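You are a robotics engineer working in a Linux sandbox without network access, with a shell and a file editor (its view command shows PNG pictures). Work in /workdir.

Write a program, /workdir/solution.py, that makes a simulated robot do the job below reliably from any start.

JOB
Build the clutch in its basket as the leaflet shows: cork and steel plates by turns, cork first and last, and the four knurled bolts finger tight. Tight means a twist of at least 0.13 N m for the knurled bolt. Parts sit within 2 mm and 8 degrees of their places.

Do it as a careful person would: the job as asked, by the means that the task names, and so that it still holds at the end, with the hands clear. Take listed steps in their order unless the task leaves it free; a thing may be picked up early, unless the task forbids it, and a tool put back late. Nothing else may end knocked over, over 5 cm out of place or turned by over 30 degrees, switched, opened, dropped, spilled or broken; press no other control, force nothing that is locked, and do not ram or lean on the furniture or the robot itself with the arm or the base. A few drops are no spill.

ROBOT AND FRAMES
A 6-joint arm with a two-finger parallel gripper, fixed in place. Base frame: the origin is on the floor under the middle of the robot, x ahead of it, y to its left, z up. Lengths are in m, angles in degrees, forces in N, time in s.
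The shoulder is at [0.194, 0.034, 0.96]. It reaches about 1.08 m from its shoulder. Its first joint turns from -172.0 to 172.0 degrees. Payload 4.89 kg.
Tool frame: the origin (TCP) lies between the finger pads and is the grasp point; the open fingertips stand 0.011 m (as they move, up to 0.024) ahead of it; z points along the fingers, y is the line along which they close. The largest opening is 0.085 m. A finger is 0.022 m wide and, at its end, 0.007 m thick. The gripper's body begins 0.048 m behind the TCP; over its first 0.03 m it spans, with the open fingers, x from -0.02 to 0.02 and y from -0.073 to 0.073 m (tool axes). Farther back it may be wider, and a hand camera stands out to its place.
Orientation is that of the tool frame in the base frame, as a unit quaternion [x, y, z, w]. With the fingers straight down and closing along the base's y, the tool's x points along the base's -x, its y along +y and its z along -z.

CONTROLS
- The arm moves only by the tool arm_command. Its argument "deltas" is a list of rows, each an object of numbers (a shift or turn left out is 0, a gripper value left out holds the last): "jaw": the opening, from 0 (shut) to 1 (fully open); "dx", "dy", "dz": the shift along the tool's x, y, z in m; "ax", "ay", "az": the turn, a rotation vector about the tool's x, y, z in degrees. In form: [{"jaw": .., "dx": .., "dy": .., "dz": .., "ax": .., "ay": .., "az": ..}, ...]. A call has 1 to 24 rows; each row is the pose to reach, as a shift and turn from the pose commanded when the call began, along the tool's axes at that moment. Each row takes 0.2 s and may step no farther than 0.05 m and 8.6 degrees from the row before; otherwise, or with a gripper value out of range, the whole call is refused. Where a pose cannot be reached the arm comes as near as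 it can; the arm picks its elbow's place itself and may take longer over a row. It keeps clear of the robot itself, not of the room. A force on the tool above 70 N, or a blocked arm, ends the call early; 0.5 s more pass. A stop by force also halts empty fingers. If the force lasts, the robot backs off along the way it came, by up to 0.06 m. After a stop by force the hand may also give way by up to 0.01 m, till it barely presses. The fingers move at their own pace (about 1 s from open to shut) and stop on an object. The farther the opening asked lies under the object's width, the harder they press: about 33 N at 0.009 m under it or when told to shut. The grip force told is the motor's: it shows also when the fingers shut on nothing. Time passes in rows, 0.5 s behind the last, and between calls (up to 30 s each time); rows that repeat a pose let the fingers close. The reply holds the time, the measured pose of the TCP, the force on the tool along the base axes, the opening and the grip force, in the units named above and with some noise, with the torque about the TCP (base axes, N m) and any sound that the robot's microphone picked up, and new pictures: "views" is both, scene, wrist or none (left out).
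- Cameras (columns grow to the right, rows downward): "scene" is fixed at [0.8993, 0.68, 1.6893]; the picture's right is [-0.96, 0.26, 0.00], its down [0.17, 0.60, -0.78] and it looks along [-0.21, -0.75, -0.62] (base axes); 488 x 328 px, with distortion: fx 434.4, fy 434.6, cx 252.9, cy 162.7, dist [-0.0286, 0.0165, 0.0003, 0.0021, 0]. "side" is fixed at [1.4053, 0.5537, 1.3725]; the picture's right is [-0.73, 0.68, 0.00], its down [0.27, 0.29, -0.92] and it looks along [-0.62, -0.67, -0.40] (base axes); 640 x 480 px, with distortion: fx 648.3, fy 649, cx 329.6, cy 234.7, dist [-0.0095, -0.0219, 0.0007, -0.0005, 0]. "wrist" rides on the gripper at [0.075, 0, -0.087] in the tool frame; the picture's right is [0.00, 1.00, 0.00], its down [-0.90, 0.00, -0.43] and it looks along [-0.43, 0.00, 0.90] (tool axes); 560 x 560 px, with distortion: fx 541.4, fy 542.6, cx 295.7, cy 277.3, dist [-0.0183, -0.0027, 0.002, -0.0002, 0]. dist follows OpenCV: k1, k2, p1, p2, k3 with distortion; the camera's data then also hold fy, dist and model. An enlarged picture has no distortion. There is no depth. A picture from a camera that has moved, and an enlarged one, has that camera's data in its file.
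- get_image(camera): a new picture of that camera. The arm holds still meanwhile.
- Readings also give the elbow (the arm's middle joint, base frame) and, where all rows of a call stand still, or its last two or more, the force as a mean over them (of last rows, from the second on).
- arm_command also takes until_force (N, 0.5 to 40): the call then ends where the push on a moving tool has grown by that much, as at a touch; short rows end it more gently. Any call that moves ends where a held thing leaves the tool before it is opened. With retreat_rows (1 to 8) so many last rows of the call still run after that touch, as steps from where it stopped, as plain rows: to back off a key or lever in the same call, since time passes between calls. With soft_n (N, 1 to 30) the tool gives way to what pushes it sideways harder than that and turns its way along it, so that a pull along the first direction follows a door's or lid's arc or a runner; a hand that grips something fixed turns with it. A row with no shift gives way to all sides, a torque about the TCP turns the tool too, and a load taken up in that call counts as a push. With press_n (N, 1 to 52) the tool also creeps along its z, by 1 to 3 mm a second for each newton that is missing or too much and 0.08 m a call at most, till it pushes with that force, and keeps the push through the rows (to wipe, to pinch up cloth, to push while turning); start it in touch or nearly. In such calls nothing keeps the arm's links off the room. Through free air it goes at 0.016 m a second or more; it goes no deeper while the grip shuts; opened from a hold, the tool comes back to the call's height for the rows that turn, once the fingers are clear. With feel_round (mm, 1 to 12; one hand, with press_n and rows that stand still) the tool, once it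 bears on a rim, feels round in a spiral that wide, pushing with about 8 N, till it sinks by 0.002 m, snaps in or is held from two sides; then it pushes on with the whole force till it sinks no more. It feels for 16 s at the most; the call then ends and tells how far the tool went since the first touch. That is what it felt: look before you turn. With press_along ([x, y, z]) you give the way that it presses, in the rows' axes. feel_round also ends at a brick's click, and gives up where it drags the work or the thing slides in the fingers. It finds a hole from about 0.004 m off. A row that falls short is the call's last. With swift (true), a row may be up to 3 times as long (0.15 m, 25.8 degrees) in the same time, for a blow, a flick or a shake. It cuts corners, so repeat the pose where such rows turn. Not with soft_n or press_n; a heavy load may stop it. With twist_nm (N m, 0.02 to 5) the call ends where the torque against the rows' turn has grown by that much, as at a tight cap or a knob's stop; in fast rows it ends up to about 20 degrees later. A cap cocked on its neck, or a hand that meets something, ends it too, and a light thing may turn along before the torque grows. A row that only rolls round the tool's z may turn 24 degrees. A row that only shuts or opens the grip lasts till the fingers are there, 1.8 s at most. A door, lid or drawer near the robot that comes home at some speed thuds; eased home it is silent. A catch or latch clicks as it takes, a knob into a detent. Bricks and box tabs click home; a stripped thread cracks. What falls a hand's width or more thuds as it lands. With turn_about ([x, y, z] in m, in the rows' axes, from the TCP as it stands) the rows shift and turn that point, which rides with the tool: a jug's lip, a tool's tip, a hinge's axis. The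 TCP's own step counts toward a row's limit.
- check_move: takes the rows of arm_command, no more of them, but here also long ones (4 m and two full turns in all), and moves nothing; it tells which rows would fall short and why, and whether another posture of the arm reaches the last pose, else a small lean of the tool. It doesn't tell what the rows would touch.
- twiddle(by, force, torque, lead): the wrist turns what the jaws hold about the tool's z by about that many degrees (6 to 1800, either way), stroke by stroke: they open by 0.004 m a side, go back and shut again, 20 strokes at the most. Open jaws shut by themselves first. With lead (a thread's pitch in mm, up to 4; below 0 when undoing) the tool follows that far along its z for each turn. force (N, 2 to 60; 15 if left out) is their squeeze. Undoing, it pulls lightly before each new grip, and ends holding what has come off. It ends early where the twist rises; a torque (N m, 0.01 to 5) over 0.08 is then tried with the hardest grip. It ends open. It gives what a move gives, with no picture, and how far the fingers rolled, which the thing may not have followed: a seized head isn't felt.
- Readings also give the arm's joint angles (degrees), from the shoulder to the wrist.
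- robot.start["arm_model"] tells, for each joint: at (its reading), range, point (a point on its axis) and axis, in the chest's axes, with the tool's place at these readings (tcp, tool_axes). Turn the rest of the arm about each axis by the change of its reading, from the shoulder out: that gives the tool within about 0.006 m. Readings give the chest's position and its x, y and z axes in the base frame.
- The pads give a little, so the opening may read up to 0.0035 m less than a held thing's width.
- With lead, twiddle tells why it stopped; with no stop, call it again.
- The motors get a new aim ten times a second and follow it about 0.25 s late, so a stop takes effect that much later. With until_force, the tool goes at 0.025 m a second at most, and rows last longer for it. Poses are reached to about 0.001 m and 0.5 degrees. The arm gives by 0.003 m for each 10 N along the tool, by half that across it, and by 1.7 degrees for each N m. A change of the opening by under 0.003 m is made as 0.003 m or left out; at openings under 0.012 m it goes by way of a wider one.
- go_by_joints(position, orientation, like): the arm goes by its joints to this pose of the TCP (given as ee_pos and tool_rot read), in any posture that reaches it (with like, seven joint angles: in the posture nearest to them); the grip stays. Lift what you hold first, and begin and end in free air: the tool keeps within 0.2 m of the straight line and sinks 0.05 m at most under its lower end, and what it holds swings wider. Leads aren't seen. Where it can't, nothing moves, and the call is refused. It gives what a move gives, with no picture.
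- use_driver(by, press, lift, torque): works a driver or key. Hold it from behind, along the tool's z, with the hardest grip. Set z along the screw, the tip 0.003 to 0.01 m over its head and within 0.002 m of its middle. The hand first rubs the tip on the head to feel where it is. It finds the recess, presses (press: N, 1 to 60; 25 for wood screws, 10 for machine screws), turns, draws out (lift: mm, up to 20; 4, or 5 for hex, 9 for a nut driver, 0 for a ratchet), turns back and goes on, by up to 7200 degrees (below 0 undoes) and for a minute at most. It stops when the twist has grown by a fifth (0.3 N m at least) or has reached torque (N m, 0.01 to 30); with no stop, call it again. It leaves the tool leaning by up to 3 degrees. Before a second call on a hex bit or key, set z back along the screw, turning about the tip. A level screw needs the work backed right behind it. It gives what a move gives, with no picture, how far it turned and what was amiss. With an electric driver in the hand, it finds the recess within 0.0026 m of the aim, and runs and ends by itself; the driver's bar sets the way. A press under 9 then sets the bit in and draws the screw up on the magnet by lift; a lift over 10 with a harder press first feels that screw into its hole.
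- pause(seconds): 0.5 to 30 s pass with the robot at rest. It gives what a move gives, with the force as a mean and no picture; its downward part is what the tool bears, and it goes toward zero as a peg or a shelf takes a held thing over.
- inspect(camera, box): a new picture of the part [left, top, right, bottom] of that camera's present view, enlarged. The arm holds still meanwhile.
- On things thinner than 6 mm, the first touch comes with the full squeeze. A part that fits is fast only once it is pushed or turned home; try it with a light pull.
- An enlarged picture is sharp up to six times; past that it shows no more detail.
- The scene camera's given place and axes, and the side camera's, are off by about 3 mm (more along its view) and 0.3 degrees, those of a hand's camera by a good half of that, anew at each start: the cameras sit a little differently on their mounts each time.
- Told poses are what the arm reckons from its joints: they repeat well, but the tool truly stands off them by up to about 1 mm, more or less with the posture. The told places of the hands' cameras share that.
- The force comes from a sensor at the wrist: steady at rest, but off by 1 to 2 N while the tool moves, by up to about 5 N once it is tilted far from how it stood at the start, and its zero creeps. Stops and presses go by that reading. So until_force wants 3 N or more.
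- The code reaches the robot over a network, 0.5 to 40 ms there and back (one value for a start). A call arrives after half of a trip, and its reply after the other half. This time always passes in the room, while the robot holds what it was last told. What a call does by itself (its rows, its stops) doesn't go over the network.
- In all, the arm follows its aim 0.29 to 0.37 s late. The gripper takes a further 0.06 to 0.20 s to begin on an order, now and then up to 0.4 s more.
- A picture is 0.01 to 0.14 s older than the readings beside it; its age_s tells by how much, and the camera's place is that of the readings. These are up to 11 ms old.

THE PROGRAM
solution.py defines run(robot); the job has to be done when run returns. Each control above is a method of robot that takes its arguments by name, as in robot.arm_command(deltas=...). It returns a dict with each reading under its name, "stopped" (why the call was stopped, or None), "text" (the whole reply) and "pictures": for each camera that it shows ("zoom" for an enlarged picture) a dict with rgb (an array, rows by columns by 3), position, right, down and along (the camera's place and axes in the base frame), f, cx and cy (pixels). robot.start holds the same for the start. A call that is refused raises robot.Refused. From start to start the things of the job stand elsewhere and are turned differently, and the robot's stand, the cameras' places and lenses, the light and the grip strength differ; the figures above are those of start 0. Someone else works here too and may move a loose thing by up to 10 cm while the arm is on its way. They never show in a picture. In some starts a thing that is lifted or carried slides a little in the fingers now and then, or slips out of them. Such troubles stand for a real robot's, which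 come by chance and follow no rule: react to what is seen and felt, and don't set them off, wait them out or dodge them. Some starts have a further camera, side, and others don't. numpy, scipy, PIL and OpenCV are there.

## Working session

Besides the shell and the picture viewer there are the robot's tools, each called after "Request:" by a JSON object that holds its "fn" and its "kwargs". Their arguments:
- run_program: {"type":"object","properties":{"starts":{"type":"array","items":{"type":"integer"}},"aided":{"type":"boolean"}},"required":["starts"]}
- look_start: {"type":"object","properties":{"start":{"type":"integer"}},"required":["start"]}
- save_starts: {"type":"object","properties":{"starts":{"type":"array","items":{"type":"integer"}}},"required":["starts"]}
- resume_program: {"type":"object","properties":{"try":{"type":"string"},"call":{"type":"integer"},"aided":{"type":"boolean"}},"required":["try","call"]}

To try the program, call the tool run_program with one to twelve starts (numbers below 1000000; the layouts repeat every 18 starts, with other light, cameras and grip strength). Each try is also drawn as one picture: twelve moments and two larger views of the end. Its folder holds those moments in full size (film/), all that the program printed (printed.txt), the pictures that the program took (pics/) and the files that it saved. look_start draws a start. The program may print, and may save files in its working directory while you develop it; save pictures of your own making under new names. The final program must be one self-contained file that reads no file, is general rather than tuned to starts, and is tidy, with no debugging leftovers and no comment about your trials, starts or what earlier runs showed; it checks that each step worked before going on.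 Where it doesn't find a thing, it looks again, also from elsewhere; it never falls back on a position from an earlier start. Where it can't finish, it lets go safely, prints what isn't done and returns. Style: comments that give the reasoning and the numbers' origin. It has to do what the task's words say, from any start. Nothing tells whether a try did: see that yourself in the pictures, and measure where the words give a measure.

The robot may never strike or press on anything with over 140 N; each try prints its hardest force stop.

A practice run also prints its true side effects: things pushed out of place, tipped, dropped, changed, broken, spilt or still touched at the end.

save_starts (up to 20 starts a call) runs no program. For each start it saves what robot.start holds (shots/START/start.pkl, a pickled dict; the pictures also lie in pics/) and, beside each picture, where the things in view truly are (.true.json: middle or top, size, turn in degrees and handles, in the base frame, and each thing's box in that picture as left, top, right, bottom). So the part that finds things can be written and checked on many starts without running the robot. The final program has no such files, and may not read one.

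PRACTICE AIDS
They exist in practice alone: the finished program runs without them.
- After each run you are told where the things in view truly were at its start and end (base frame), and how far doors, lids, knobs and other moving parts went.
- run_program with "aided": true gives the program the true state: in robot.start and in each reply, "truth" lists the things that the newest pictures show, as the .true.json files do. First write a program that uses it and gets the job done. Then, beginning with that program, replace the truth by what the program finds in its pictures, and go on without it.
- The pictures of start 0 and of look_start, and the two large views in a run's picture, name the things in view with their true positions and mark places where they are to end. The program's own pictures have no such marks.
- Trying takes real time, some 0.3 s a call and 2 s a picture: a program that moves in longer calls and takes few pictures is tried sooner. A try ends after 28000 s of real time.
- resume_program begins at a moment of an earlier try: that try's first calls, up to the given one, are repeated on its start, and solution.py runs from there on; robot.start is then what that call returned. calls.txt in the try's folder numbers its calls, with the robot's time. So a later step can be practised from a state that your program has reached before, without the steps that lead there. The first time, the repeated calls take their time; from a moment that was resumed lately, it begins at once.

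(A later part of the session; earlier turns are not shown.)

View /workdir/pics/m1.png

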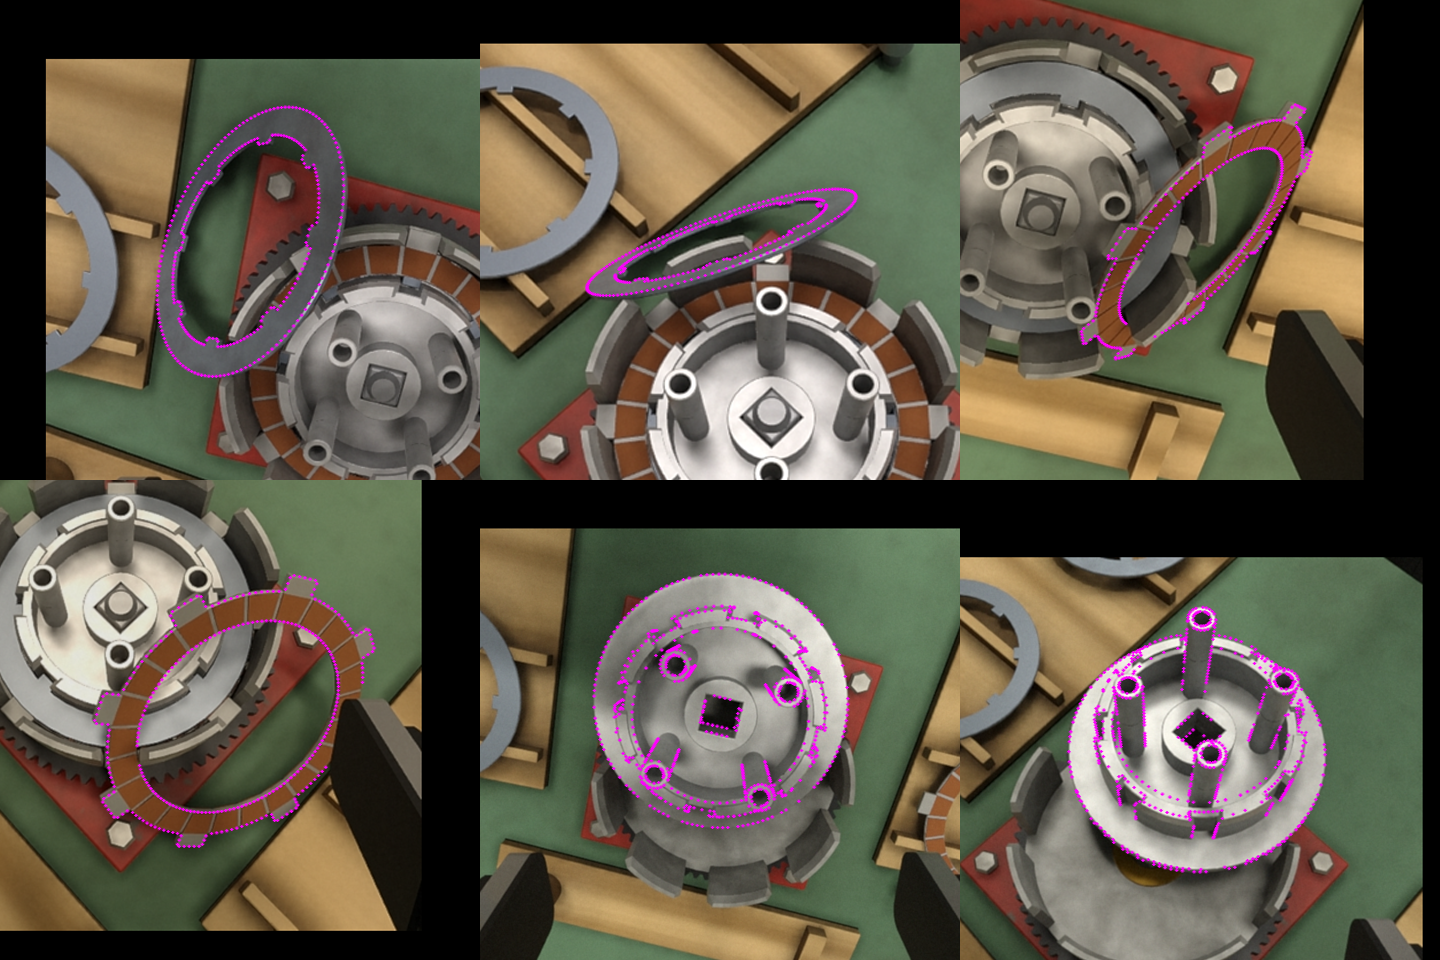

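```bash
cd /workdir && wc -l src/*.py && cat src/a_geometry.py src/b_arm.py
```

```text
   335 src/a_geometry.py
   236 src/b_arm.py
   290 src/c_vision.py
   324 src/d_bench.py
   238 src/e_plan.py
   567 src/f_job.py
    12 src/z_run.py
  2002 total
"""Builds the clutch in its basket, in the leaflet's order: thrust washer, hub, cork and steel
plates by turns (cork first and last), pressure plate, thrust button, four springs, four bolts.

Every part is found by fitting a model of its edges to pictures of the hand camera, is measured
once more between the fingers just before it goes in, and is looked at after it was let go.

Lengths are in mm and angles in degrees; only the calls to the robot are in metres.
"""
import collections
import copy
import functools
import itertools
import operator

import cv2
import numpy as np
from scipy import ndimage
from scipy.spatial import cKDTree
from scipy.spatial.transform import Rotation

cv2.setNumThreads(1)

# --------------------------------------------------------------------------------------------
# Poses
# --------------------------------------------------------------------------------------------

X, Y, Z = np.eye(3)
first = operator.itemgetter(0)


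def unit(v):
    return v / np.maximum(np.linalg.norm(v, axis=-1, keepdims=True), 1e-9)


def turn(axis, angle=1.0):
    """The rotation by so many degrees about an axis (or by a rotation vector alone)."""
    return cv2.Rodrigues(np.radians(np.asarray(axis, float) * angle))[0]


def turn_vector(R):
    return Rotation.from_matrix(R).as_rotvec(degrees=True)


def heading(angle):
    return np.array([np.cos(np.radians(angle)), np.sin(np.radians(angle)), 0.0])


def bearing(v):
    return np.degrees(np.arctan2(v[1], v[0]))


def angle_between(a, b):
    return np.degrees(np.arccos(np.clip(unit(a) @ unit(b), -1, 1)))


def swing(a, b):
    """The shortest rotation that takes direction a to direction b."""
    axis = np.cross(a, b)
    return turn(unit(axis) if np.linalg.norm(axis) > 1e-9 else X, angle_between(a, b))


def wrap(angle, period=360.0):
    return (angle + period / 2) % period - period / 2


def level_distance(a, b):
    return float(np.hypot(a[0] - b[0], a[1] - b[1]))


class Pose:
    """A place p with axes R; calling it takes points from its own frame to the outer one."""

    def __init__(self, p=(0, 0, 0), R=np.eye(3)):
        self.p, self.R = np.array(p, float), R

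    def __call__(self, points):
        return np.asarray(points, float) @ self.R.T + self.p

    def __matmul__(self, other):
        return Pose(self(other.p), self.R @ other.R)

    def __add__(self, shift):
        return Pose(self.p + shift, self.R)

    def inverse(self):
        return Pose(-self.p @ self.R, self.R.T)

    def local(self, points):
        return (points - self.p) @ self.R

    def turned(self, R, about):
        return Pose(about + R @ (self.p - about), R @ self.R)

    @property
    def axis(self):
        return self.R[:, 2]

    @property
    def yaw(self):
        return bearing(self.R[:, 0])


def upright(p, yaw=0.0):
    return Pose(p, turn(Z, yaw))


# --------------------------------------------------------------------------------------------
# Shapes
# --------------------------------------------------------------------------------------------
# A body is a grid of points (corners of a cross-section by stations along a sweep) that closes
# on itself in both directions.

def revolved(section, at=(0, 0), stations=72):
    """The body that a cross-section of (radius, height) corners sweeps round an upright axis."""
    r, z = np.array(section, float).T[:, :, None]
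    a = np.linspace(0, 2 * np.pi, stations, endpoint=False)
    return np.stack([at[0] + r * np.cos(a), at[1] + r * np.sin(a), z + 0 * a], -1)


def tube(inner, outer, foot, top, at=(0, 0), stations=72):
    return revolved([(inner, foot), (outer, foot), (outer, top), (inner, top)], at, stations)


def capped(grid):
    """Closes an open sweep by drawing each end together in its middle."""
    ends = [np.broadcast_to(grid[:, [i]].mean(0), grid[:, :1].shape) for i in (0, -1)]
    return np.concatenate([ends[0], grid, ends[1]], 1)


def block(x0, x1, y0, y1, foot, top):
    corners = [(x0, foot), (x1, foot), (x1, top), (x0, top)]
    return capped(np.array([[(x, y, z) for y in (y0, y1)] for x, z in corners], float))


def between_slots(section):
    """An eighth of a wall with slots every 45 degrees; corners are (radius, height, half slot)."""
    r, z, half = np.array(section, float).T[:, :, None]
    edge = np.arcsin(half / r)
    a = edge + np.linspace(0, 1, 9) * (np.pi / 4 - 2 * edge)
    return capped(np.stack([r * np.cos(a), r * np.sin(a), z + 0 * a], -1))


def all_round(body, count):
    return [body @ turn(Z, 360 * i / count).T for i in range(count)]


def patch_points(grid, spacing):
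    """Points all over the faces of a body."""
    corners = [grid, np.roll(grid, -1, 0), np.roll(grid, -1, 1), np.roll(grid, (-1, -1), (0, 1))]
    points = []
    for a, b, c, d in zip(*corners):
        u = np.linspace(0, 1, int(np.linalg.norm(b - a, axis=1).max() / spacing) + 2)
        v = np.linspace(0, 1, int(np.linalg.norm([c - a, d - b], axis=2).max() / spacing) + 2)
        u, v = u[:, None, None, None], v[:, None, None]
        points.append(((1 - v) * (a + u * (b - a)) + v * (c + u * (d - c))).reshape(-1, 3))
    return np.concatenate(points)


def edge_samples(grid, spacing):
    """Rows of (point, direction, normal of one face, normal of the other) along a body's edges."""
    across, along = np.roll(grid, -1, 0), np.roll(grid, -1, 1)
    area = np.cross(np.roll(across, -1, 1) - grid, along - across)
    normal = unit(area) * np.sign((area * grid).sum())
    rows = []
    for end, axis in ((along, 0), (across, 1)):
        a, b, n, m = (v.reshape(-1, 3) for v in (grid, end, normal, np.roll(normal, 1, axis)))
        length = np.linalg.norm(b - a, axis=1)
        real = (length > 0.1) & (abs(n).sum(1) > 0.5) & (abs(m).sum(1) > 0.5)
        for i in np.flatnonzero(real & ((n * m).sum(1) < 0.99999)):
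            count = max(1, round(length[i] / spacing))
            for t in (np.arange(count) + 0.5) / count:
                rows.append([a[i] + t * (b[i] - a[i]), (b[i] - a[i]) / length[i], n[i], m[i]])
    return np.array(rows)


class Shape:
    """A rigid thing's edges (to find it in pictures) and volume (what it hides and blocks).

    `period` is the turn about its axis after which it looks the same, 0 for a round thing.
    `plain` bodies add volume but no edges; `holes` are bores right through. Edges below
    `shown_from` don't count: the narrow sides of plates and boards lie in shadow or mirror it.
    """

    def __init__(self, name, colours, bodies, period=0, plain=(), holes=(), shown_from=0):
        self.name, self.colours, self.period = name, colours, period
        corners = np.concatenate([b.reshape(-1, 3) for b in [*bodies, *plain]])
        self.radius = np.hypot(corners[:, 0], corners[:, 1]).max()
        self.height = corners[:, 2].max()
        self.middle = Z * self.height / 2

        # None of the shapes has a gap along its axis, so two height maps hold the volume.
        self.cell = max(self.radius / 130, 0.2)
        self.size = 2 * int(self.radius / self.cell) + 5
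        self.foot = np.full(self.size ** 2, np.inf)
        self.top = -self.foot
        for body in [*bodies, *plain]:
            points = patch_points(body, 0.65 * self.cell)
            np.minimum.at(self.foot, self.cell_of(points), points[:, 2])
            np.maximum.at(self.top, self.cell_of(points), points[:, 2])
        for hole in holes:
            self.top[self.cell_of(patch_points(hole, 0.65 * self.cell))] = -np.inf

        spacing = float(np.clip(self.radius / 25, 0.8, 3.0))
        edges = np.concatenate([edge_samples(body, spacing) for body in bodies])
        point, _, n, m = edges.transpose(1, 0, 2)
        # Where bodies join, an edge of one lies in the face of the other and doesn't show.
        out = min(2 * self.cell, 1.5)
        buried = self.holds(point + out * (n - 0.4 * m)) | self.holds(point + out * (m - 0.4 * n))
        edges = edges[~buried & (point[:, 2] > shown_from - 0.1)]
        # A bore's wall faces inward.
        inward = np.array([[1, 1, 1], [1, 1, 1], [-1, -1, 1], [-1, -1, 1]])
        self.edges = np.concatenate([edges, *[edge_samples(h, spacing) * inward for h in holes]])

        self.mesh = float(np.clip(self.radius / 25, 1.5, max(2.5, self.height / 25)))
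        skin = np.concatenate([patch_points(b, 0.8 * self.mesh) for b in [*bodies, *plain]])
        self.skin = skin[np.unique(np.round(skin / self.mesh), axis=0, return_index=True)[1]]
        for hole in holes:
            self.skin = self.skin[np.isfinite(self.top[self.cell_of(self.skin)])]
        # In random order, so that the first few are a fair sample.
        self.edges, self.skin = map(np.random.default_rng(0).permutation, (self.edges, self.skin))

    def cell_of(self, points):
        ij = np.rint(points[..., :2] / self.cell).astype(int) + self.size // 2
        ij = np.clip(ij, 0, self.size - 1)
        return ij[..., 0] * self.size + ij[..., 1]

    def holds(self, points):
        cell, z = self.cell_of(points), points[..., 2]
        return (z > self.foot[cell]) & (z < self.top[cell])

    def blocks(self, rays):
        """Which rays (rows of points) pass through it, also between two of their points."""
        middle, half = (rays[:, 1:] + rays[:, :-1]) / 2, abs(np.diff(rays[..., 2])) / 2
        cell, z = self.cell_of(middle), middle[..., 2]
        return ((z + half > self.foot[cell]) & (z - half < self.top[cell])).any(1)

    def carrying(self, things, shown):
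        """This shape with upright things on it, as one. Only those of the `shown` shapes add
        their edges; the others sit too loosely to be measured by."""
        whole = copy.copy(self)
        across = self.cell * (np.arange(self.size) - self.size // 2)
        cells = np.array(list(itertools.product(across, across, [0])))
        for thing in things:
            shape, pose = thing.shape, thing.pose
            cell = shape.cell_of(pose.local(cells))
            whole.foot = np.minimum(whole.foot, shape.foot[cell] + pose.p[2])
            whole.top = np.maximum(whole.top, shape.top[cell] + pose.p[2])
            whole.skin = np.concatenate([whole.skin, thing.skin])
            if shape in shown:
                edges = shape.edges @ pose.R.T + np.outer([1, 0, 0, 0], pose.p)
                whole.edges = np.concatenate([whole.edges, edges])
        point, _, n, m = whole.edges.transpose(1, 0, 2)
        whole.edges = whole.edges[~whole.holds(point + 2 * self.cell * unit(n + m))]
        whole.edges, whole.skin = map(np.random.default_rng(0).permutation, (whole.edges, whole.skin))
        return whole


class Thing:
    def __init__(self, shape, pose, sure=1.0):
        self.shape, self.pose, self.sure = shape, pose, sure

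    @property
    def centre(self):
        return self.pose(self.shape.middle)

    @property
    def skin(self):
        return self.pose(self.shape.skin)


UNSEEN, GREEN, WOOD, BROWN, BRASS, YELLOW, GREY, DARK, BLACK, RED, MIXED = range(11)

# All dimensions were measured in close pictures taken from several sides. A shape's origin is
# the middle of its foot, as it stands in the finished clutch.
POSTS = [26.0 * heading(45 + 90 * i) for i in range(4)]
POST_TOP, FLANGE = 48.0, 4.0
BASE_SIDE = 139.4
BASKET_FLOOR, BASKET_RIM = 33.6, 67.5
BOARD_TOP, RAIL_TOP = 8.0, 18.0

BASKET = Shape(
    "basket", [GREY, DARK, RED, BLACK],
    [block(-69.7, 69.7, -69.7, 69.7, 0, 7.3), tube(0, 58.55, 22, BASKET_FLOOR),
     block(-6.9, 6.9, -6.9, 6.9, BASKET_FLOOR, 53),
     revolved([(0, 53), (6.6, 53), (4.5, 56.9), (0, 56.9)], stations=36),
     *all_round(between_slots([(54.5, BASKET_FLOOR, 6.63), (58.55, BASKET_FLOOR, 6.63),
                               (58.55, 63, 6.63), (58.55, BASKET_RIM, 9.4),
                               (56.4, BASKET_RIM, 9.4), (54.5, 63, 6.63)]), 8)],
    period=90, plain=[tube(0, 67, 7.3, 22)])
WASHER = Shape("thrust washer", [BRASS, YELLOW], [tube(9.95, 17.8, 0, 2)], shown_from=2)
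HUB = Shape(
    "hub", [GREY, DARK],
    [tube(33.1, 52.4, 0, FLANGE), tube(33.1, 36.7, FLANGE, 24),
     *all_round(between_slots([(36.7, FLANGE, 4.25), (40.5, FLANGE, 4.25), (40.5, 20.5, 4.25),
                               (39, 24, 6.2), (36.7, 24, 6.2)]), 8),
     *all_round(block(7.25, 9, -7.25, 7.25, 0, 15.5), 4),
     *[tube(3.1, 4.9, FLANGE, POST_TOP, at, 24) for at in POSTS]],
    period=90, plain=[tube(10.3, 33.1, 0, FLANGE), tube(9, 14.2, FLANGE, 15.6)])
CORK = Shape("cork plate", [BROWN, GREY, DARK],
             [tube(41.9, 53, 0, 3), *all_round(block(52.5, 58.9, -5.9, 5.9, 0, 3), 8)],
             period=45, shown_from=3)
STEEL = Shape("steel plate", [GREY, DARK],
              [tube(41.4, 52.4, 0, 2), *all_round(block(38.3, 42, -3.5, 3.5, 0, 2), 8)],
              period=45, shown_from=2)
PRESSURE_PLATE = Shape("pressure plate", [BRASS, YELLOW],
                       [tube(0, 52.45, 0, 4), tube(5, 11.35, 4, 15.5, stations=48)], 90,
                       holes=[tube(0, 5.7, 0, 4, at, 32) for at in POSTS])
STEM = 11.0
BUTTON = Shape("thrust button", [GREY, DARK, BLACK],
               [revolved([(0, 0), (3.6, 0), (4.6, 1), (4.6, STEM), (0, STEM)], stations=36),
                revolved([(0, STEM), (8.5, STEM), (8.5, 18.2), (8.2, 18.9), (7.5, 19.2), (0, 21.2)], stations=48)])
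# A coil of round wire shows the outline of a tube with rounded ends.
SPRING = Shape("spring", [YELLOW, BRASS], [revolved(
    [1.17 * heading(a)[:2] + (6.88, z) for z, start in ((21.9, 0), (1.9, 180))
     for a in start + np.linspace(0, 180, 7)], stations=48)])
# An M6 bolt drops 8 mm into its post; six turns then bring its head down on the spring.
HEAD, SHANK, LEAD_IN, THREAD, PITCH = 18.0, 16.0, 8.0, 6.0, 1.0
BOLT = Shape("bolt", [BLACK, DARK],
             [revolved([(0, 0), (1.8, 0), (2.95, 1.2), (2.95, SHANK), (0, SHANK)], stations=24),
              revolved([(0, SHANK), (8.3, SHANK), (9, 17.2), (9, 25.8), (8.3, 27), (0, 27)], stations=48)])


def board(length, width, fittings, period=180):
    plank = block(-length / 2, length / 2, -width / 2, width / 2, 0, BOARD_TOP)
    return Shape("board", [WOOD], [plank, *fittings], period, shown_from=BOARD_TOP)


RACK = board(280, 240, [block(-138, 138, y - 3, y + 3, BOARD_TOP, RAIL_TOP) for y in (-98, -46, 46, 98)])
WASHER_BOARD = board(229, 44, [block(-90.5, -78.5, -20, 20, BOARD_TOP, RAIL_TOP),
                               tube(4.9, 11, BOARD_TOP, 28, (84.5, 0), 24)], period=360)
PEG_BOARD = board(200, 44, [tube(0, 3.8, BOARD_TOP, 18, (x, 0), 24) for x in (-75, -25, 25, 75)])
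BOLT_BOARD = board(200, 44, [tube(3.2, 9.1, BOARD_TOP, 27, (x, 0), 24) for x in (-75, -25, 25, 75)])
# An A3 sheet that leans back by 27 degrees; its origin is the middle of its lower edge.
LEAFLET = Shape("leaflet", [GREY], [capped(np.array(
    [[(x, y, z) for y in (-212, 212)] for x, z in ((-160, 0), (0, 0), (-130, 270), (-140, 270))], float))])


# --------------------------------------------------------------------------------------------
# The arm
# --------------------------------------------------------------------------------------------

OPEN = 85.0
REACH = 1080.0
# The hand camera in the tool frame (axes: right, down, along), as the task gives it.
CAMERA_AXIS = unit(np.array([-0.4302, 0.0, 0.9027]))
CAMERA = Pose([74.8, 0, -86.7], np.array([Y, np.cross(CAMERA_AXIS, Y), CAMERA_AXIS]).T)
STRAIGHT_DOWN = 25.5  # the tool's lean at which the camera looks straight down


def fingertip(opening):
    """How far the tips stand ahead of the TCP: the fingers swing on links 57 mm long, which
    gives the task's 11 mm when open and 24 mm when nearly shut."""
    return np.sqrt(57.06 ** 2 - (opening / 2 - 5) ** 2) - 32


def tool_axes(side, lean=0.0):
    """Fingers down with the camera toward the bearing `side`; a lean raises the camera."""
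    x = heading(side)
    return np.array([x, np.cross(-Z, x), -Z]).T @ turn(Y, lean)


class Kinematics:
    """Joint angles in closed form, for the posture that the arm starts in (elbow up)."""

    def __init__(self, start):
        model = start["arm_model"]
        chest = np.array(start["chest position"])
        point, axis = 1000 * (np.array(model["point"]) + chest), np.array(model["axis"])
        tcp = 1000 * (np.array(model["tcp"]) + chest)
        self.base = point[0]
        self.upper_arm = np.linalg.norm(np.cross(point[3] - point[1], axis[1]))
        self.forearm = np.linalg.norm(np.cross(point[4] - point[3], axis[1]))
        self.offset = (point[5] - point[0]) @ axis[1]
        self.wrist = abs((tcp - point[5]) @ axis[5])
        self.hand = (tcp - point[5]) @ axis[6]
        self.low, self.high = np.delete(np.array(model["range"]), 2, 0).T  # one is a dummy

    def joints(self, tool):
        """The six angles for a tool pose. Beyond its reach, the arm points there stretched."""
        x, z = tool.R[:, 0], tool.axis
        w = tool.p - self.hand * z - self.base
        pan = bearing(w) - np.degrees(np.arcsin(min(1, self.offset / np.hypot(w[0], w[1]))))
        out, side = heading(pan), heading(pan + 90)
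        link = unit(np.cross(z, side))
        far, high = (w - self.wrist * link) @ np.array([out, Z]).T
        bend = (far ** 2 + high ** 2 - self.upper_arm ** 2 - self.forearm ** 2) \
            / (2 * self.upper_arm * self.forearm)
        elbow = np.degrees(np.arccos(np.clip(bend, -1, 1)))
        lift = bearing([high, far]) - bearing(self.upper_arm * X + self.forearm * heading(elbow))
        pitch = bearing([link @ out, -link[2]])
        roll = bearing([-x @ link, -x @ np.cross(z, link)])
        return np.array([pan, lift, elbow, lift + elbow - pitch, angle_between(z, side), roll])

    def axes(self, joints):
        pan, lift, elbow, wrist, yaw, roll = joints
        side = heading(pan + 90)
        link = turn(side, lift + elbow - wrist) @ heading(pan)
        z = turn(link, -yaw) @ side
        x = turn(z, roll) @ -link
        return np.array([x, np.cross(z, x), z]).T

    def allows(self, tool, spare=4):
        """Whether a pose is reached with so many degrees to spare: clear of the joints' ends,
        and of the stretched elbow and folded wrist, where small moves need large turns. The
        robot's mast ends the first joint's swing; those angles are 2 degrees past check_move's."""
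        q = self.joints(tool)
        low = np.maximum(self.low, [np.interp(q[1], (20, 40, 50), (-109, -116, -129)), -180, 10, -180, 14, -180])
        high = np.minimum(self.high, [np.interp(q[1], (-10, 0), (84, 114)), 180, 180, 360, 166, 180])
        return (min((q - low).min(), (high - q).min()) > spare
                and level_distance(tool.p - self.hand * tool.axis, self.base) > 2 * self.offset)

    def housings(self, tool):
        """The middles of the wrist's three motor housings."""
        side = heading(self.joints(tool)[0] + 90)
        last = tool.p - self.hand * tool.axis
        middle = last - self.wrist * unit(np.cross(tool.axis, side))
        return np.array([last, middle, middle - self.offset * side])

    def path(self, start, end, step=45.0):
        """Rows from one pose to another. The TCP goes straight; the tool turns as it would
        with evenly turning joints, so that it never meets the end of the last joint."""
        q0, q1 = self.joints(start), self.joints(end)
        whole = turn_vector(start.R.T @ end.R)
        if np.linalg.norm(whole) < 8 and abs(q1[5] - q0[5]) < 180:
            sweep, axes = np.linalg.norm(whole), lambda t: start.R @ turn(whole, t)
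        else:
            def axes(t):
                return self.axes(q0 + t * (q1 - q0))
            sweep = 10 * max(np.linalg.norm(turn_vector(axes(t).T @ axes(t + 0.1)))
                             for t in np.arange(10) / 10)
        count = max(1, int(np.ceil(max(np.linalg.norm(end.p - start.p) / step, sweep / 8))))
        return [Pose(start.p + t * (end.p - start.p), axes(t))
                for t in np.arange(1, count + 1) / count]


class Arm:
    """Moves the tool and takes pictures.

    Rows count from the commanded pose, which the readings don't give, so it is carried along
    in `aim`. `pose` is where the tool is known to be: it differs from the aim by up to a
    millimetre and half a degree, an error that stays as it is during short shifts.
    """

    def __init__(self, robot):
        self.robot = robot
        self.kinematics = Kinematics(robot.start)
        self.mount = Pose()  # the camera's true place relative to its told one
        self.cast = None  # the colour cast of the light, once it is known
        self.lens = {key: robot.start["pictures"]["wrist"][key] for key in ("f", "cx", "cy", "rgb")}
        self.adopt(robot.start)

    def adopt(self, reply):
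        """Takes the pose from the readings, after a call that chose its own way."""
        self.reply = reply
        self.aim = self.pose = self.read_pose()

    def read_pose(self):
        return Pose(1000 * np.array(self.reply["ee_pos"]),
                    Rotation.from_quat(self.reply["tool_rot"]).as_matrix())

    @property
    def opening(self):
        return 1000 * self.reply["gripper_width"]

    def send(self, poses, opening=None, **options):
        """One call with these poses as rows; tells whether it ran to its end."""
        rows = []
        for pose in poses:
            step = self.aim.inverse() @ pose
            row = dict(zip(("dx", "dy", "dz", "ax", "ay", "az"),
                           map(float, [*step.p / 1000, *turn_vector(step.R)])))
            if opening is not None:
                row["jaw"] = float(np.clip(opening / OPEN, 0, 1))
            rows.append(row)
        self.reply = self.robot.arm_command(deltas=rows, **options)
        before, end, there = self.aim, poses[-1], self.read_pose()
        if "until_force" in options:
            if self.reply["stopped"]:
                # The aim is left on the rows' line, as far along as the tool got.
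                way = unit(end.p - before.p)
                end = before + way * ((there.p - self.pose.p) @ way)
        elif self.reply["stopped"] or np.linalg.norm(there.p - end.p) > 4 + np.linalg.norm(end.p - before.p) / 100:
            note("  SHORT", there.p - end.p, self.kinematics.joints(end), self.reply["stopped"])  #D
            self.adopt(self.reply)
            return False
        self.aim, self.pose = end, self.pose @ before.inverse() @ end
        return not self.reply["stopped"]

    def follow(self, poses, opening=None, **options):
        """Runs through any number of rows; 20 rows of 8 degrees stay under half a turn."""
        return all(self.send(poses[i:i + 20], opening, **options) for i in range(0, len(poses), 20))

    def move(self, *corners, opening=None):
        """Through poses in free air. The arm lags, so it is given a row's time at each corner
        and two at the end."""
        rows = [self.aim]
        for corner in corners:
            rows += self.kinematics.path(rows[-1], corner) + [corner]
        done = self.follow(rows[1:] + rows[-1:], opening)
        self.pose = self.aim
        return done

    def shift(self, by, R=np.eye(3), step=12.0):
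        """A short move, which keeps the known difference between aim and pose."""
        target = self.aim.turned(R, self.aim.p) + by
        return self.follow(self.kinematics.path(self.aim, target, step) + [target] * 2)

    def correct(self, target, point, slack):
        """A short move that brings the tool itself, rather than the aim, to a pose. Even a
        small turn leaves the arm up to a millimetre off, so an error of under `slack` degrees
        is left as it is, and only `point` (in the tool frame) is brought to its place."""
        R = target.R @ self.pose.R.T
        if np.linalg.norm(turn_vector(R)) < slack:
            return self.shift(target(point) - self.pose(point))
        return self.shift(target.p - self.pose.p, R)

    def feel(self, by, force=4.0):
        """Shifts slowly until something pushes back; gives the length that is left."""
        target = self.pose.p + by
        rows = self.kinematics.path(self.aim, self.aim + by, 1.5)
        self.follow(rows + rows[-1:], until_force=force)
        return float((target - self.pose.p) @ unit(by))

    def grip(self, opening):
        self.send([self.aim] * 3, opening)

    def roll(self, angle, opening, sink=0.0):
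        """Sets the fingers, then rolls about the tool's z while sinking along it. Such rows may
        turn 24 degrees each. Tells whether the call ran to its end."""
        count = int(np.ceil(abs(angle) / 24))
        rows = [{"jaw": opening / OPEN, "az": angle * i / count, "dz": sink * i / count / 1000}
                for i in range(count + 1)]
        self.adopt(self.robot.arm_command(deltas=rows))
        return not self.reply["stopped"]

    def look(self, at=None, radius=None):
        """A picture of the hand camera, enlarged on a ball round `at` if that is given."""
        if at is None:
            picture = self.robot.get_image(camera="wrist")["pictures"]["wrist"]
        else:
            x, y, depth = (self.pose @ CAMERA @ self.mount).local(at)
            lens, size = self.lens, self.lens["rgb"].shape[0]
            half = np.clip(lens["f"] * radius / depth, size / 12, size / 2)  # six times at most
            u, v = np.clip([lens["cx"] + lens["f"] * x / depth, lens["cy"] + lens["f"] * y / depth],
                           half, size - half)
            box = [int(c) for c in (u - half, v - half, u + half, v + half)]
            picture = self.robot.inspect(camera="wrist", box=box)["pictures"]["zoom"]
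        view = View(picture, self.mount, self.opening, self.cast)
        # The camera's told place is the finest reading of the tool's pose. The aim is drawn
        # toward it only slowly, which evens out the error of each single move.
        self.pose = view.tool
        error = turn_vector(self.pose.R @ self.aim.R.T)
        self.aim = Pose(self.aim.p + 0.5 * (self.pose.p - self.aim.p), turn(error, 0.1) @ self.aim.R)
        return view


def view_pose(target, distance, side, lean):
    """The tool pose from which the camera has a point in the middle of its picture."""
    R = tool_axes(side, lean)
    return Pose(target - R @ CAMERA(Z * distance), R)


def finger_boxes(opening, spread=0.0):
    """The two fingers as boxes (low corner, high corner) in the tool frame: pad, the link
    behind it, and the knuckle. They take in the room for opening by `spread` to each side."""
    y, tip = opening / 2, fingertip(opening)
    one = np.array([[(-11, y, tip - 37.5), (11, y + 7, tip)],
                    [(-7.5, y + 7, tip - 38.5), (7.5, y + 13.5, tip - 3)],
                    [(-14, y + 1, tip - 70), (14, y + 31, tip - 38.5)]])
    one[:, 1, 1] += spread
    return np.concatenate([one, np.sort(one * [1, -1, 1], axis=1)])
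```

```bash
cd /workdir && cat src/c_vision.py
```

```text
# --------------------------------------------------------------------------------------------
# Pictures, and fitting shapes to them
# --------------------------------------------------------------------------------------------

class View:
    """A picture without distortion, with its camera. Only hand pictures have an opening."""

    def __init__(self, picture, mount=Pose(), opening=None, cast=None):
        self.f, self.centre = picture["f"], np.array([picture["cx"], picture["cy"]])
        self.rgb = picture["rgb"]
        self.matrix = np.array([[self.f, 0, self.centre[0]], [0, self.f, self.centre[1]], [0, 0, 1]])
        if "dist" in picture:
            given = self.matrix * [[1, 1, 1], [1, picture["fy"] / self.f, 1], [1, 1, 1]]
            maps = cv2.initUndistortRectifyMap(given, np.array(picture["dist"]), None, self.matrix,
                                               self.rgb.shape[1::-1], cv2.CV_32FC1)
            self.rgb = cv2.remap(self.rgb, *maps, cv2.INTER_CUBIC, borderMode=cv2.BORDER_REPLICATE)
        axes = np.array([picture["right"], picture["down"], picture["along"]]).T
        self.told = Pose(1000 * np.array(picture["position"]), Rotation.from_matrix(axes).as_matrix())
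        self.camera = self.told @ mount
        self.tool = self.told @ CAMERA.inverse()
        self.opening, self.cast = opening, cast

    def project(self, points):
        c = self.camera.local(points)
        return self.centre + self.f * c[..., :2] / c[..., 2:]

    def sample_shifted(self, image, points, shifts):
        """An image's values at the points (columns) after each shift (rows); 0 out of its frame."""
        points, shifts = (np.float32(v @ self.matrix.T).T for v in (self.camera.local(points), shifts @ self.camera.R))
        u, v, depth = points[:, None] + shifts[:, :, None]
        return cv2.remap(image, u / depth, v / depth, cv2.INTER_LINEAR)

    def on_plane(self, pixels, z):
        rays = (pixels - self.centre) / self.f @ self.camera.R[:, :2].T + self.camera.axis
        return self.camera.p + rays * (z - self.camera.p[2]) / rays[..., 2:]

    def scale(self, point):
        """Pixels to the millimetre at a point."""
        return self.f / self.camera.local(point)[2]

    def frames(self, pixels, margin=3):
        return ((pixels > margin) & (pixels < np.array(self.rgb.shape[1::-1]) - margin)).all(-1)

    def behind_fingers(self, points, margin=0.5):
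        hidden = np.zeros(points.shape[:-1], bool)
        if self.opening is not None:
            eye = self.tool.local(self.camera.p)
            ray = self.tool.local(points) - eye + 1e-6
            for low, high in finger_boxes(self.opening):
                a, b = (low - margin - eye) / ray, (high + margin - eye) / ray
                enter = np.minimum(a, b).max(-1)
                hidden |= (enter < np.maximum(a, b).min(-1)) & (enter < 1)
        return hidden

    @functools.lru_cache(maxsize=10)
    def smooth(self, blur):
        return cv2.GaussianBlur(self.rgb.astype(np.float32), (0, 0), blur)

    @functools.lru_cache(maxsize=4)
    def grain(self, blur):
        """The direction of the edges (as cosine and sine of twice their normal's angle), with a
        length of 1 at a clear edge and 0 where there is none, spread out by a blur."""
        gx, gy = (cv2.Sobel(self.smooth(max(0.8, blur / 2)), cv2.CV_32F, *d) for d in ((1, 0), (0, 1)))
        xx, yy, xy = (gx * gx).sum(2), (gy * gy).sum(2), (gx * gy).sum(2)
        faint = (36 / max(1, blur / 2)) ** 2
        return cv2.GaussianBlur(np.dstack([xx - yy, 2 * xy]) / (xx + yy + faint)[..., None], (0, 0), blur)

    def tints(self):
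        """Red against green, blue against green, and brightness, as logarithms."""
        r, g, b = np.moveaxis(np.log(self.smooth(0.8) + 4), 2, 0)
        return np.dstack([r - g, b - g, g])

    def own_cast(self):
        """The light's and camera's colour cast, from the green bench, whose tints are -0.2 and
        -0.25 where steel shows grey. A warm or cold cast hardly changes their sum."""
        tints = self.tints().reshape(-1, 3)
        red, blue, light = tints.T
        green = (red + blue < -0.32) & (abs(red - blue) < 0.6) & (light > 3.6)
        return np.median(tints[green], 0) + [0.2, 0.25, 0] if green.mean() > 0.02 else np.array([0, 0, 4.7])

    def labels(self):
        """The material at each pixel. The limits lie midway between the materials' tints."""
        cast = self.own_cast() if self.cast is None else self.cast
        red, blue, light = np.moveaxis(self.tints() - cast, 2, 0)
        grey = (abs(red - 0.01) < 0.11) & (blue > -0.13)
        labels = np.select(
            [(red > 0.36) & (blue > -0.45 * red),
             (light < -0.75) & (blue > -0.3) & (red > -0.16) | (light < -1.15) & (blue > -0.4),
             (red < -0.1) & (blue < -0.13) & (blue > -0.5),
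             grey & (light < -0.12),
             grey,
             blue < -1.15,
             (red > 0.05) & (blue < np.maximum(0.3 * light - 0.62, -0.7)),
             (red > 0.17) & (blue > -1.3 * red),
             (red > 0.12) & (blue < -0.24)],
            [RED, BLACK, GREEN, DARK, GREY, YELLOW, BRASS, BROWN, WOOD], MIXED).astype(np.uint8)
        for box in [] if self.opening is None else finger_boxes(self.opening):
            corners = self.tool(list(itertools.product(*(box + [[-1.5], [1.5]]).T)))
            # What lies beside or behind the lens is out of the picture anyway.
            corners += np.outer(np.clip(10 - self.camera.local(corners)[:, 2], 0, None), self.camera.axis)
            cv2.fillConvexPoly(labels, cv2.convexHull(self.project(corners).astype(np.int32)), UNSEEN)
        return labels

    def silhouette(self, thing, margin=0.0):
        points = thing.skin
        pixels = self.project(points[self.camera.local(points)[:, 2] > 20])
        mask = np.zeros(self.rgb.shape[:2], np.uint8)
        u, v = pixels[self.frames(pixels, 0)].astype(int).T
        mask[v, u] = 1
        scale = self.f / max(self.camera.local(points)[:, 2].min(), 80)
        size = 2 * round((0.6 * thing.shape.mesh + margin) * scale) + 1
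        return cv2.dilate(mask, cv2.getStructuringElement(cv2.MORPH_ELLIPSE, (size, size))) > 0


def sample(image, pixels):
    pixels = pixels.astype(np.float32)
    return cv2.remap(image, pixels[..., 0], pixels[..., 1], cv2.INTER_LINEAR,
                     borderMode=cv2.BORDER_REPLICATE)


def visible_edges(view, shape, pose, others=(), creases=True, most=900):
    """The shape's edge samples that the camera sees, and which of them are outlines.
    `others` are things that may stand in the way."""
    point, _, n, m = shape.edges.transpose(1, 0, 2)
    sight = unit(pose.local(view.camera.p) - point)
    front_n, front_m = (n * sight).sum(1) > 0, (m * sight).sum(1) > 0
    outline = front_n != front_m
    keep = outline | (creases & front_n & front_m & ((n * m).sum(1) < 0.85))
    keep = np.flatnonzero(keep)[:most]  # the samples are stored in random order
    edges, outline, sight = shape.edges[keep], outline[keep], sight[keep]

    world = pose(edges[:, 0])
    keep = view.frames(view.project(world)) & ~view.behind_fingers(world)
    start = edges[:, 0] + 1.5 * shape.cell * unit(edges[:, 2] + edges[:, 3])
    rays = start[:, None] + np.geomspace(1, 90, 48)[:, None] * sight[:, None]
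    keep &= ~shape.holds(rays).any(1)
    for other in others:
        if level_distance(other.pose.p, pose.p) < other.shape.radius + shape.radius + 30:
            keep[keep] = ~other.shape.blocks((other.pose.inverse() @ pose)(rays[keep, 4:]))
    return edges[keep], outline[keep]


def picture_normals(view, pose, edges):
    """The pixels of edge samples, and the directions across the edges there."""
    pixel = view.project(pose(edges[:, 0]))
    along = unit(view.project(pose(edges[:, 0] + 0.1 * edges[:, 1])) - pixel)
    return pixel, along[:, ::-1] * [1, -1]


def find_edges(view, pixel, normal, reach):
    """Looks across each model edge, `reach` pixels either way, for a picture edge that runs
    the same way. Gives its offset, and a weight from 0 (none) to 1 (clear)."""
    steps = np.linspace(-1, 1, 17) * max(reach, 2.5)
    blur = 0.8 * 1.5 ** max(0, round(np.log(reach / 4) / np.log(1.5)))
    line, image = pixel[:, None] + steps[:, None] * normal[:, None], view.smooth(blur)
    # Scaled so that a step edge gives about its height in grey levels at any blur.
    across, aslant = (
        1.25 * np.hypot(blur, 1.2) * np.linalg.norm(sample(image, line + d) - sample(image, line - d), axis=2)
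        for d in (normal[:, None], normal[:, None, ::-1] * [1, -1]))
    left, mid, right = across[:, :-2], across[:, 1:-1], across[:, 2:]
    # Contrast counts only up to a point, so a near edge wins over a stronger one farther off.
    clear = np.clip(mid - 1.5 * aslant[:, 1:-1], 0, None)
    clear = clear ** 2 / (clear ** 2 + 15 ** 2) * (mid >= left) * (mid >= right)
    best = np.argmax(clear * mid ** 0.25 * np.exp(-(steps[1:-1] / steps[-1]) ** 2), axis=1)
    left, mid, right, clear = (v[np.arange(len(best)), best] for v in (left, mid, right, clear))
    between = np.clip(0.5 * (left - right) / np.minimum(left - 2 * mid + right, -1e-6), -1, 1)
    return steps[best + 1] + between * (steps[1] - steps[0]), clear


def edge_terms(view, shape, pose, reach, others):
    """Per edge sample: the point, how a shift of it changes its misfit, the misfit (mm across
    the line of sight) and the weight."""
    edges, outline = visible_edges(view, shape, pose, others, creases=reach < 2.5)
    if not len(edges):
        return np.zeros((0, 3)), np.zeros((0, 3)), np.zeros(0), np.zeros(0)
    pixel, normal = picture_normals(view, pose, edges)
    scale = view.scale(pose(shape.middle))
    offset, clear = find_edges(view, pixel, normal, reach * scale)
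    # A picture edge belongs to the nearest model edge that runs the same way, as with the
    # upper and lower edge of a thin plate.
    found = pixel + offset[:, None] * normal
    rival = cKDTree(pixel).query(found, np.minimum(np.arange(1, 5), len(pixel)))[1]
    apart = abs(((found[:, None] - pixel[rival]) * normal[rival]).sum(2))
    parallel = abs((normal[rival] * normal[:, None]).sum(2)) > 0.95
    clear = clear * ~(parallel & (apart < abs(offset[:, None]) - 0.25 * scale)).any(1)
    points = pose(edges[:, 0])
    slope = np.stack([((view.project(points + 0.01 * e) - pixel) * normal).sum(1)
                      for e in (X, Y, Z)], 1) / (0.01 * scale)
    misfit = offset / scale
    weight = clear * np.where(outline, 1, 0.7) / (1 + (misfit / max(0.4 * reach, 0.4 / scale)) ** 2)
    return points, slope, misfit, weight


EDGE_NOISE = 0.6  # mm; neighbouring samples err alike, so each counts for less than its scatter


def refine(views, shape, pose, play, others=(), reaches=(3, 2, 1.2, 0.7, 0.5)):
    """Moves a pose till the shape's edges lie on those of the pictures. `play` tells how far
    it may be off: level, in height, in tilt and in yaw."""
    level, height, tilt, yaw = play
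    stiffness = np.diag(1 / np.array([level, level, height, tilt, tilt, yaw]) ** 2)
    moved = np.zeros(6)
    for reach in np.repeat(reaches, 2):
        middle = pose(shape.middle)
        terms = [edge_terms(view, shape, pose, reach, others) for view in views]
        points, slope, misfit, weight = map(np.concatenate, zip(*terms))
        J = np.hstack([slope, np.radians(np.cross(points - middle, slope))])
        Jw = J.T * weight / EDGE_NOISE ** 2
        step = np.linalg.solve(Jw @ J + stiffness, Jw @ misfit - stiffness @ moved)
        if not shape.period:
            step[3:] -= pose.axis * (step[3:] @ pose.axis)
        moved += step
        pose = pose.turned(turn(step[3:]), middle) + step[:3]
    return pose


def support(views, shape, pose, others=(), within=0.5):
    """The share of the shape's visible outline that has a picture edge on it."""
    found = [np.zeros(5)]  # so that a few samples alone prove nothing
    for view in views:
        edges, _ = visible_edges(view, shape, pose, others, creases=False)
        if len(edges):
            near = max(within * view.scale(pose(shape.middle)), 1.0)
            offset, clear = find_edges(view, *picture_normals(view, pose, edges), 1.5 * near)
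            found.append(clear * (abs(offset) < near))
    return float(np.concatenate(found).mean())


def colour_share(views, shape, pose, others, colours):
    """The share of the shape's visible surface that has one of the colours."""
    points = pose(shape.skin[:400])
    hits = [np.zeros(3)]
    for view in views:
        rays = points[:, None] + np.arange(3, 60, 1.5)[:, None] * unit(view.camera.p - points)[:, None]
        pixels = view.project(points)
        seen = view.frames(pixels)
        for other in others:
            if level_distance(other.pose.p, pose.p) < other.shape.radius + shape.radius + 30:
                seen &= ~other.shape.blocks(other.pose.local(rays))
        labels = view.labels[tuple(np.rint(pixels[seen]).astype(int).T[::-1])]
        hits.append(np.isin(labels[labels != UNSEEN], colours))
    return float(np.concatenate(hits).mean())


def best_guesses(views, shape, guesses, shifts, blur, others=(), count=4):
    """Tries each guessed pose at each shift, by edges and colour; gives the best few.
    `shifts` may also be a function that gives them for a pose."""
    maps = [(view, view.grain(round(max(blur * view.scale(guesses[0](shape.middle)), 0.8), 1)),
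             cv2.blur(np.isin(view.labels, shape.colours).astype(np.float32), (3, 3))) for view in views]

    def at_its_best(pose):
        tried = shifts(pose) if callable(shifts) else shifts
        score = np.zeros(len(tried))
        for view, grain, paint in maps:
            edges = visible_edges(view, shape, pose, others, most=160)[0][:70]
            if len(edges) > 10:
                _, normal = picture_normals(view, pose, edges)
                double = np.stack([normal[:, 0] ** 2 - normal[:, 1] ** 2, 2 * normal.prod(1)], 1)
                grains = view.sample_shifted(grain, pose(edges[:, 0]), tried)
                score += grains.reshape(len(score), -1) @ np.float32(double.ravel()) / len(edges)
                score += 0.5 * view.sample_shifted(paint, pose(shape.skin[:40]), tried).mean(1)
        return -score.max(), pose + tried[score.argmax()]
    return [pose for _, pose in sorted(map(at_its_best, guesses), key=first)[:count]]


def calibrate(views, pose):
    """Fits the camera's place on its mount together with the basket's pose, from views of the
    basket with the tool turned and leaning in different ways."""
    # The task gives the mount's error as about 1.5 mm and 0.15 degrees.
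    stiffness = np.diag(1 / np.array([20, 20, 20, 0.05, 0.05, 3, 2, 2, 2, 0.2, 0.2, 0.2]) ** 2)
    moved, mount = np.zeros(12), Pose()
    for reach in np.repeat((4, 3, 2, 1.2, 0.7, 0.5), 2):
        H, g = stiffness.copy(), -stiffness @ moved
        for view in views:
            points, slope, misfit, weight = edge_terms(view, BASKET, pose, reach, ())
            eye = view.camera
            J = np.hstack([slope, np.radians(np.cross(points - pose.p, slope)), -slope @ eye.R,
                           -np.radians(np.cross(points - eye.p, slope)) @ eye.R])
            Jw = J.T * weight / EDGE_NOISE ** 2
            H, g = H + Jw @ J, g + Jw @ misfit
        step = np.linalg.solve(H, g)
        moved += step
        pose = pose.turned(turn(step[3:6]), pose.p) + step[:3]
        mount = mount @ Pose(step[6:9], turn(step[9:]))
        for view in views:
            view.camera = view.told @ mount
    return upright(pose.p, pose.yaw), mount
```

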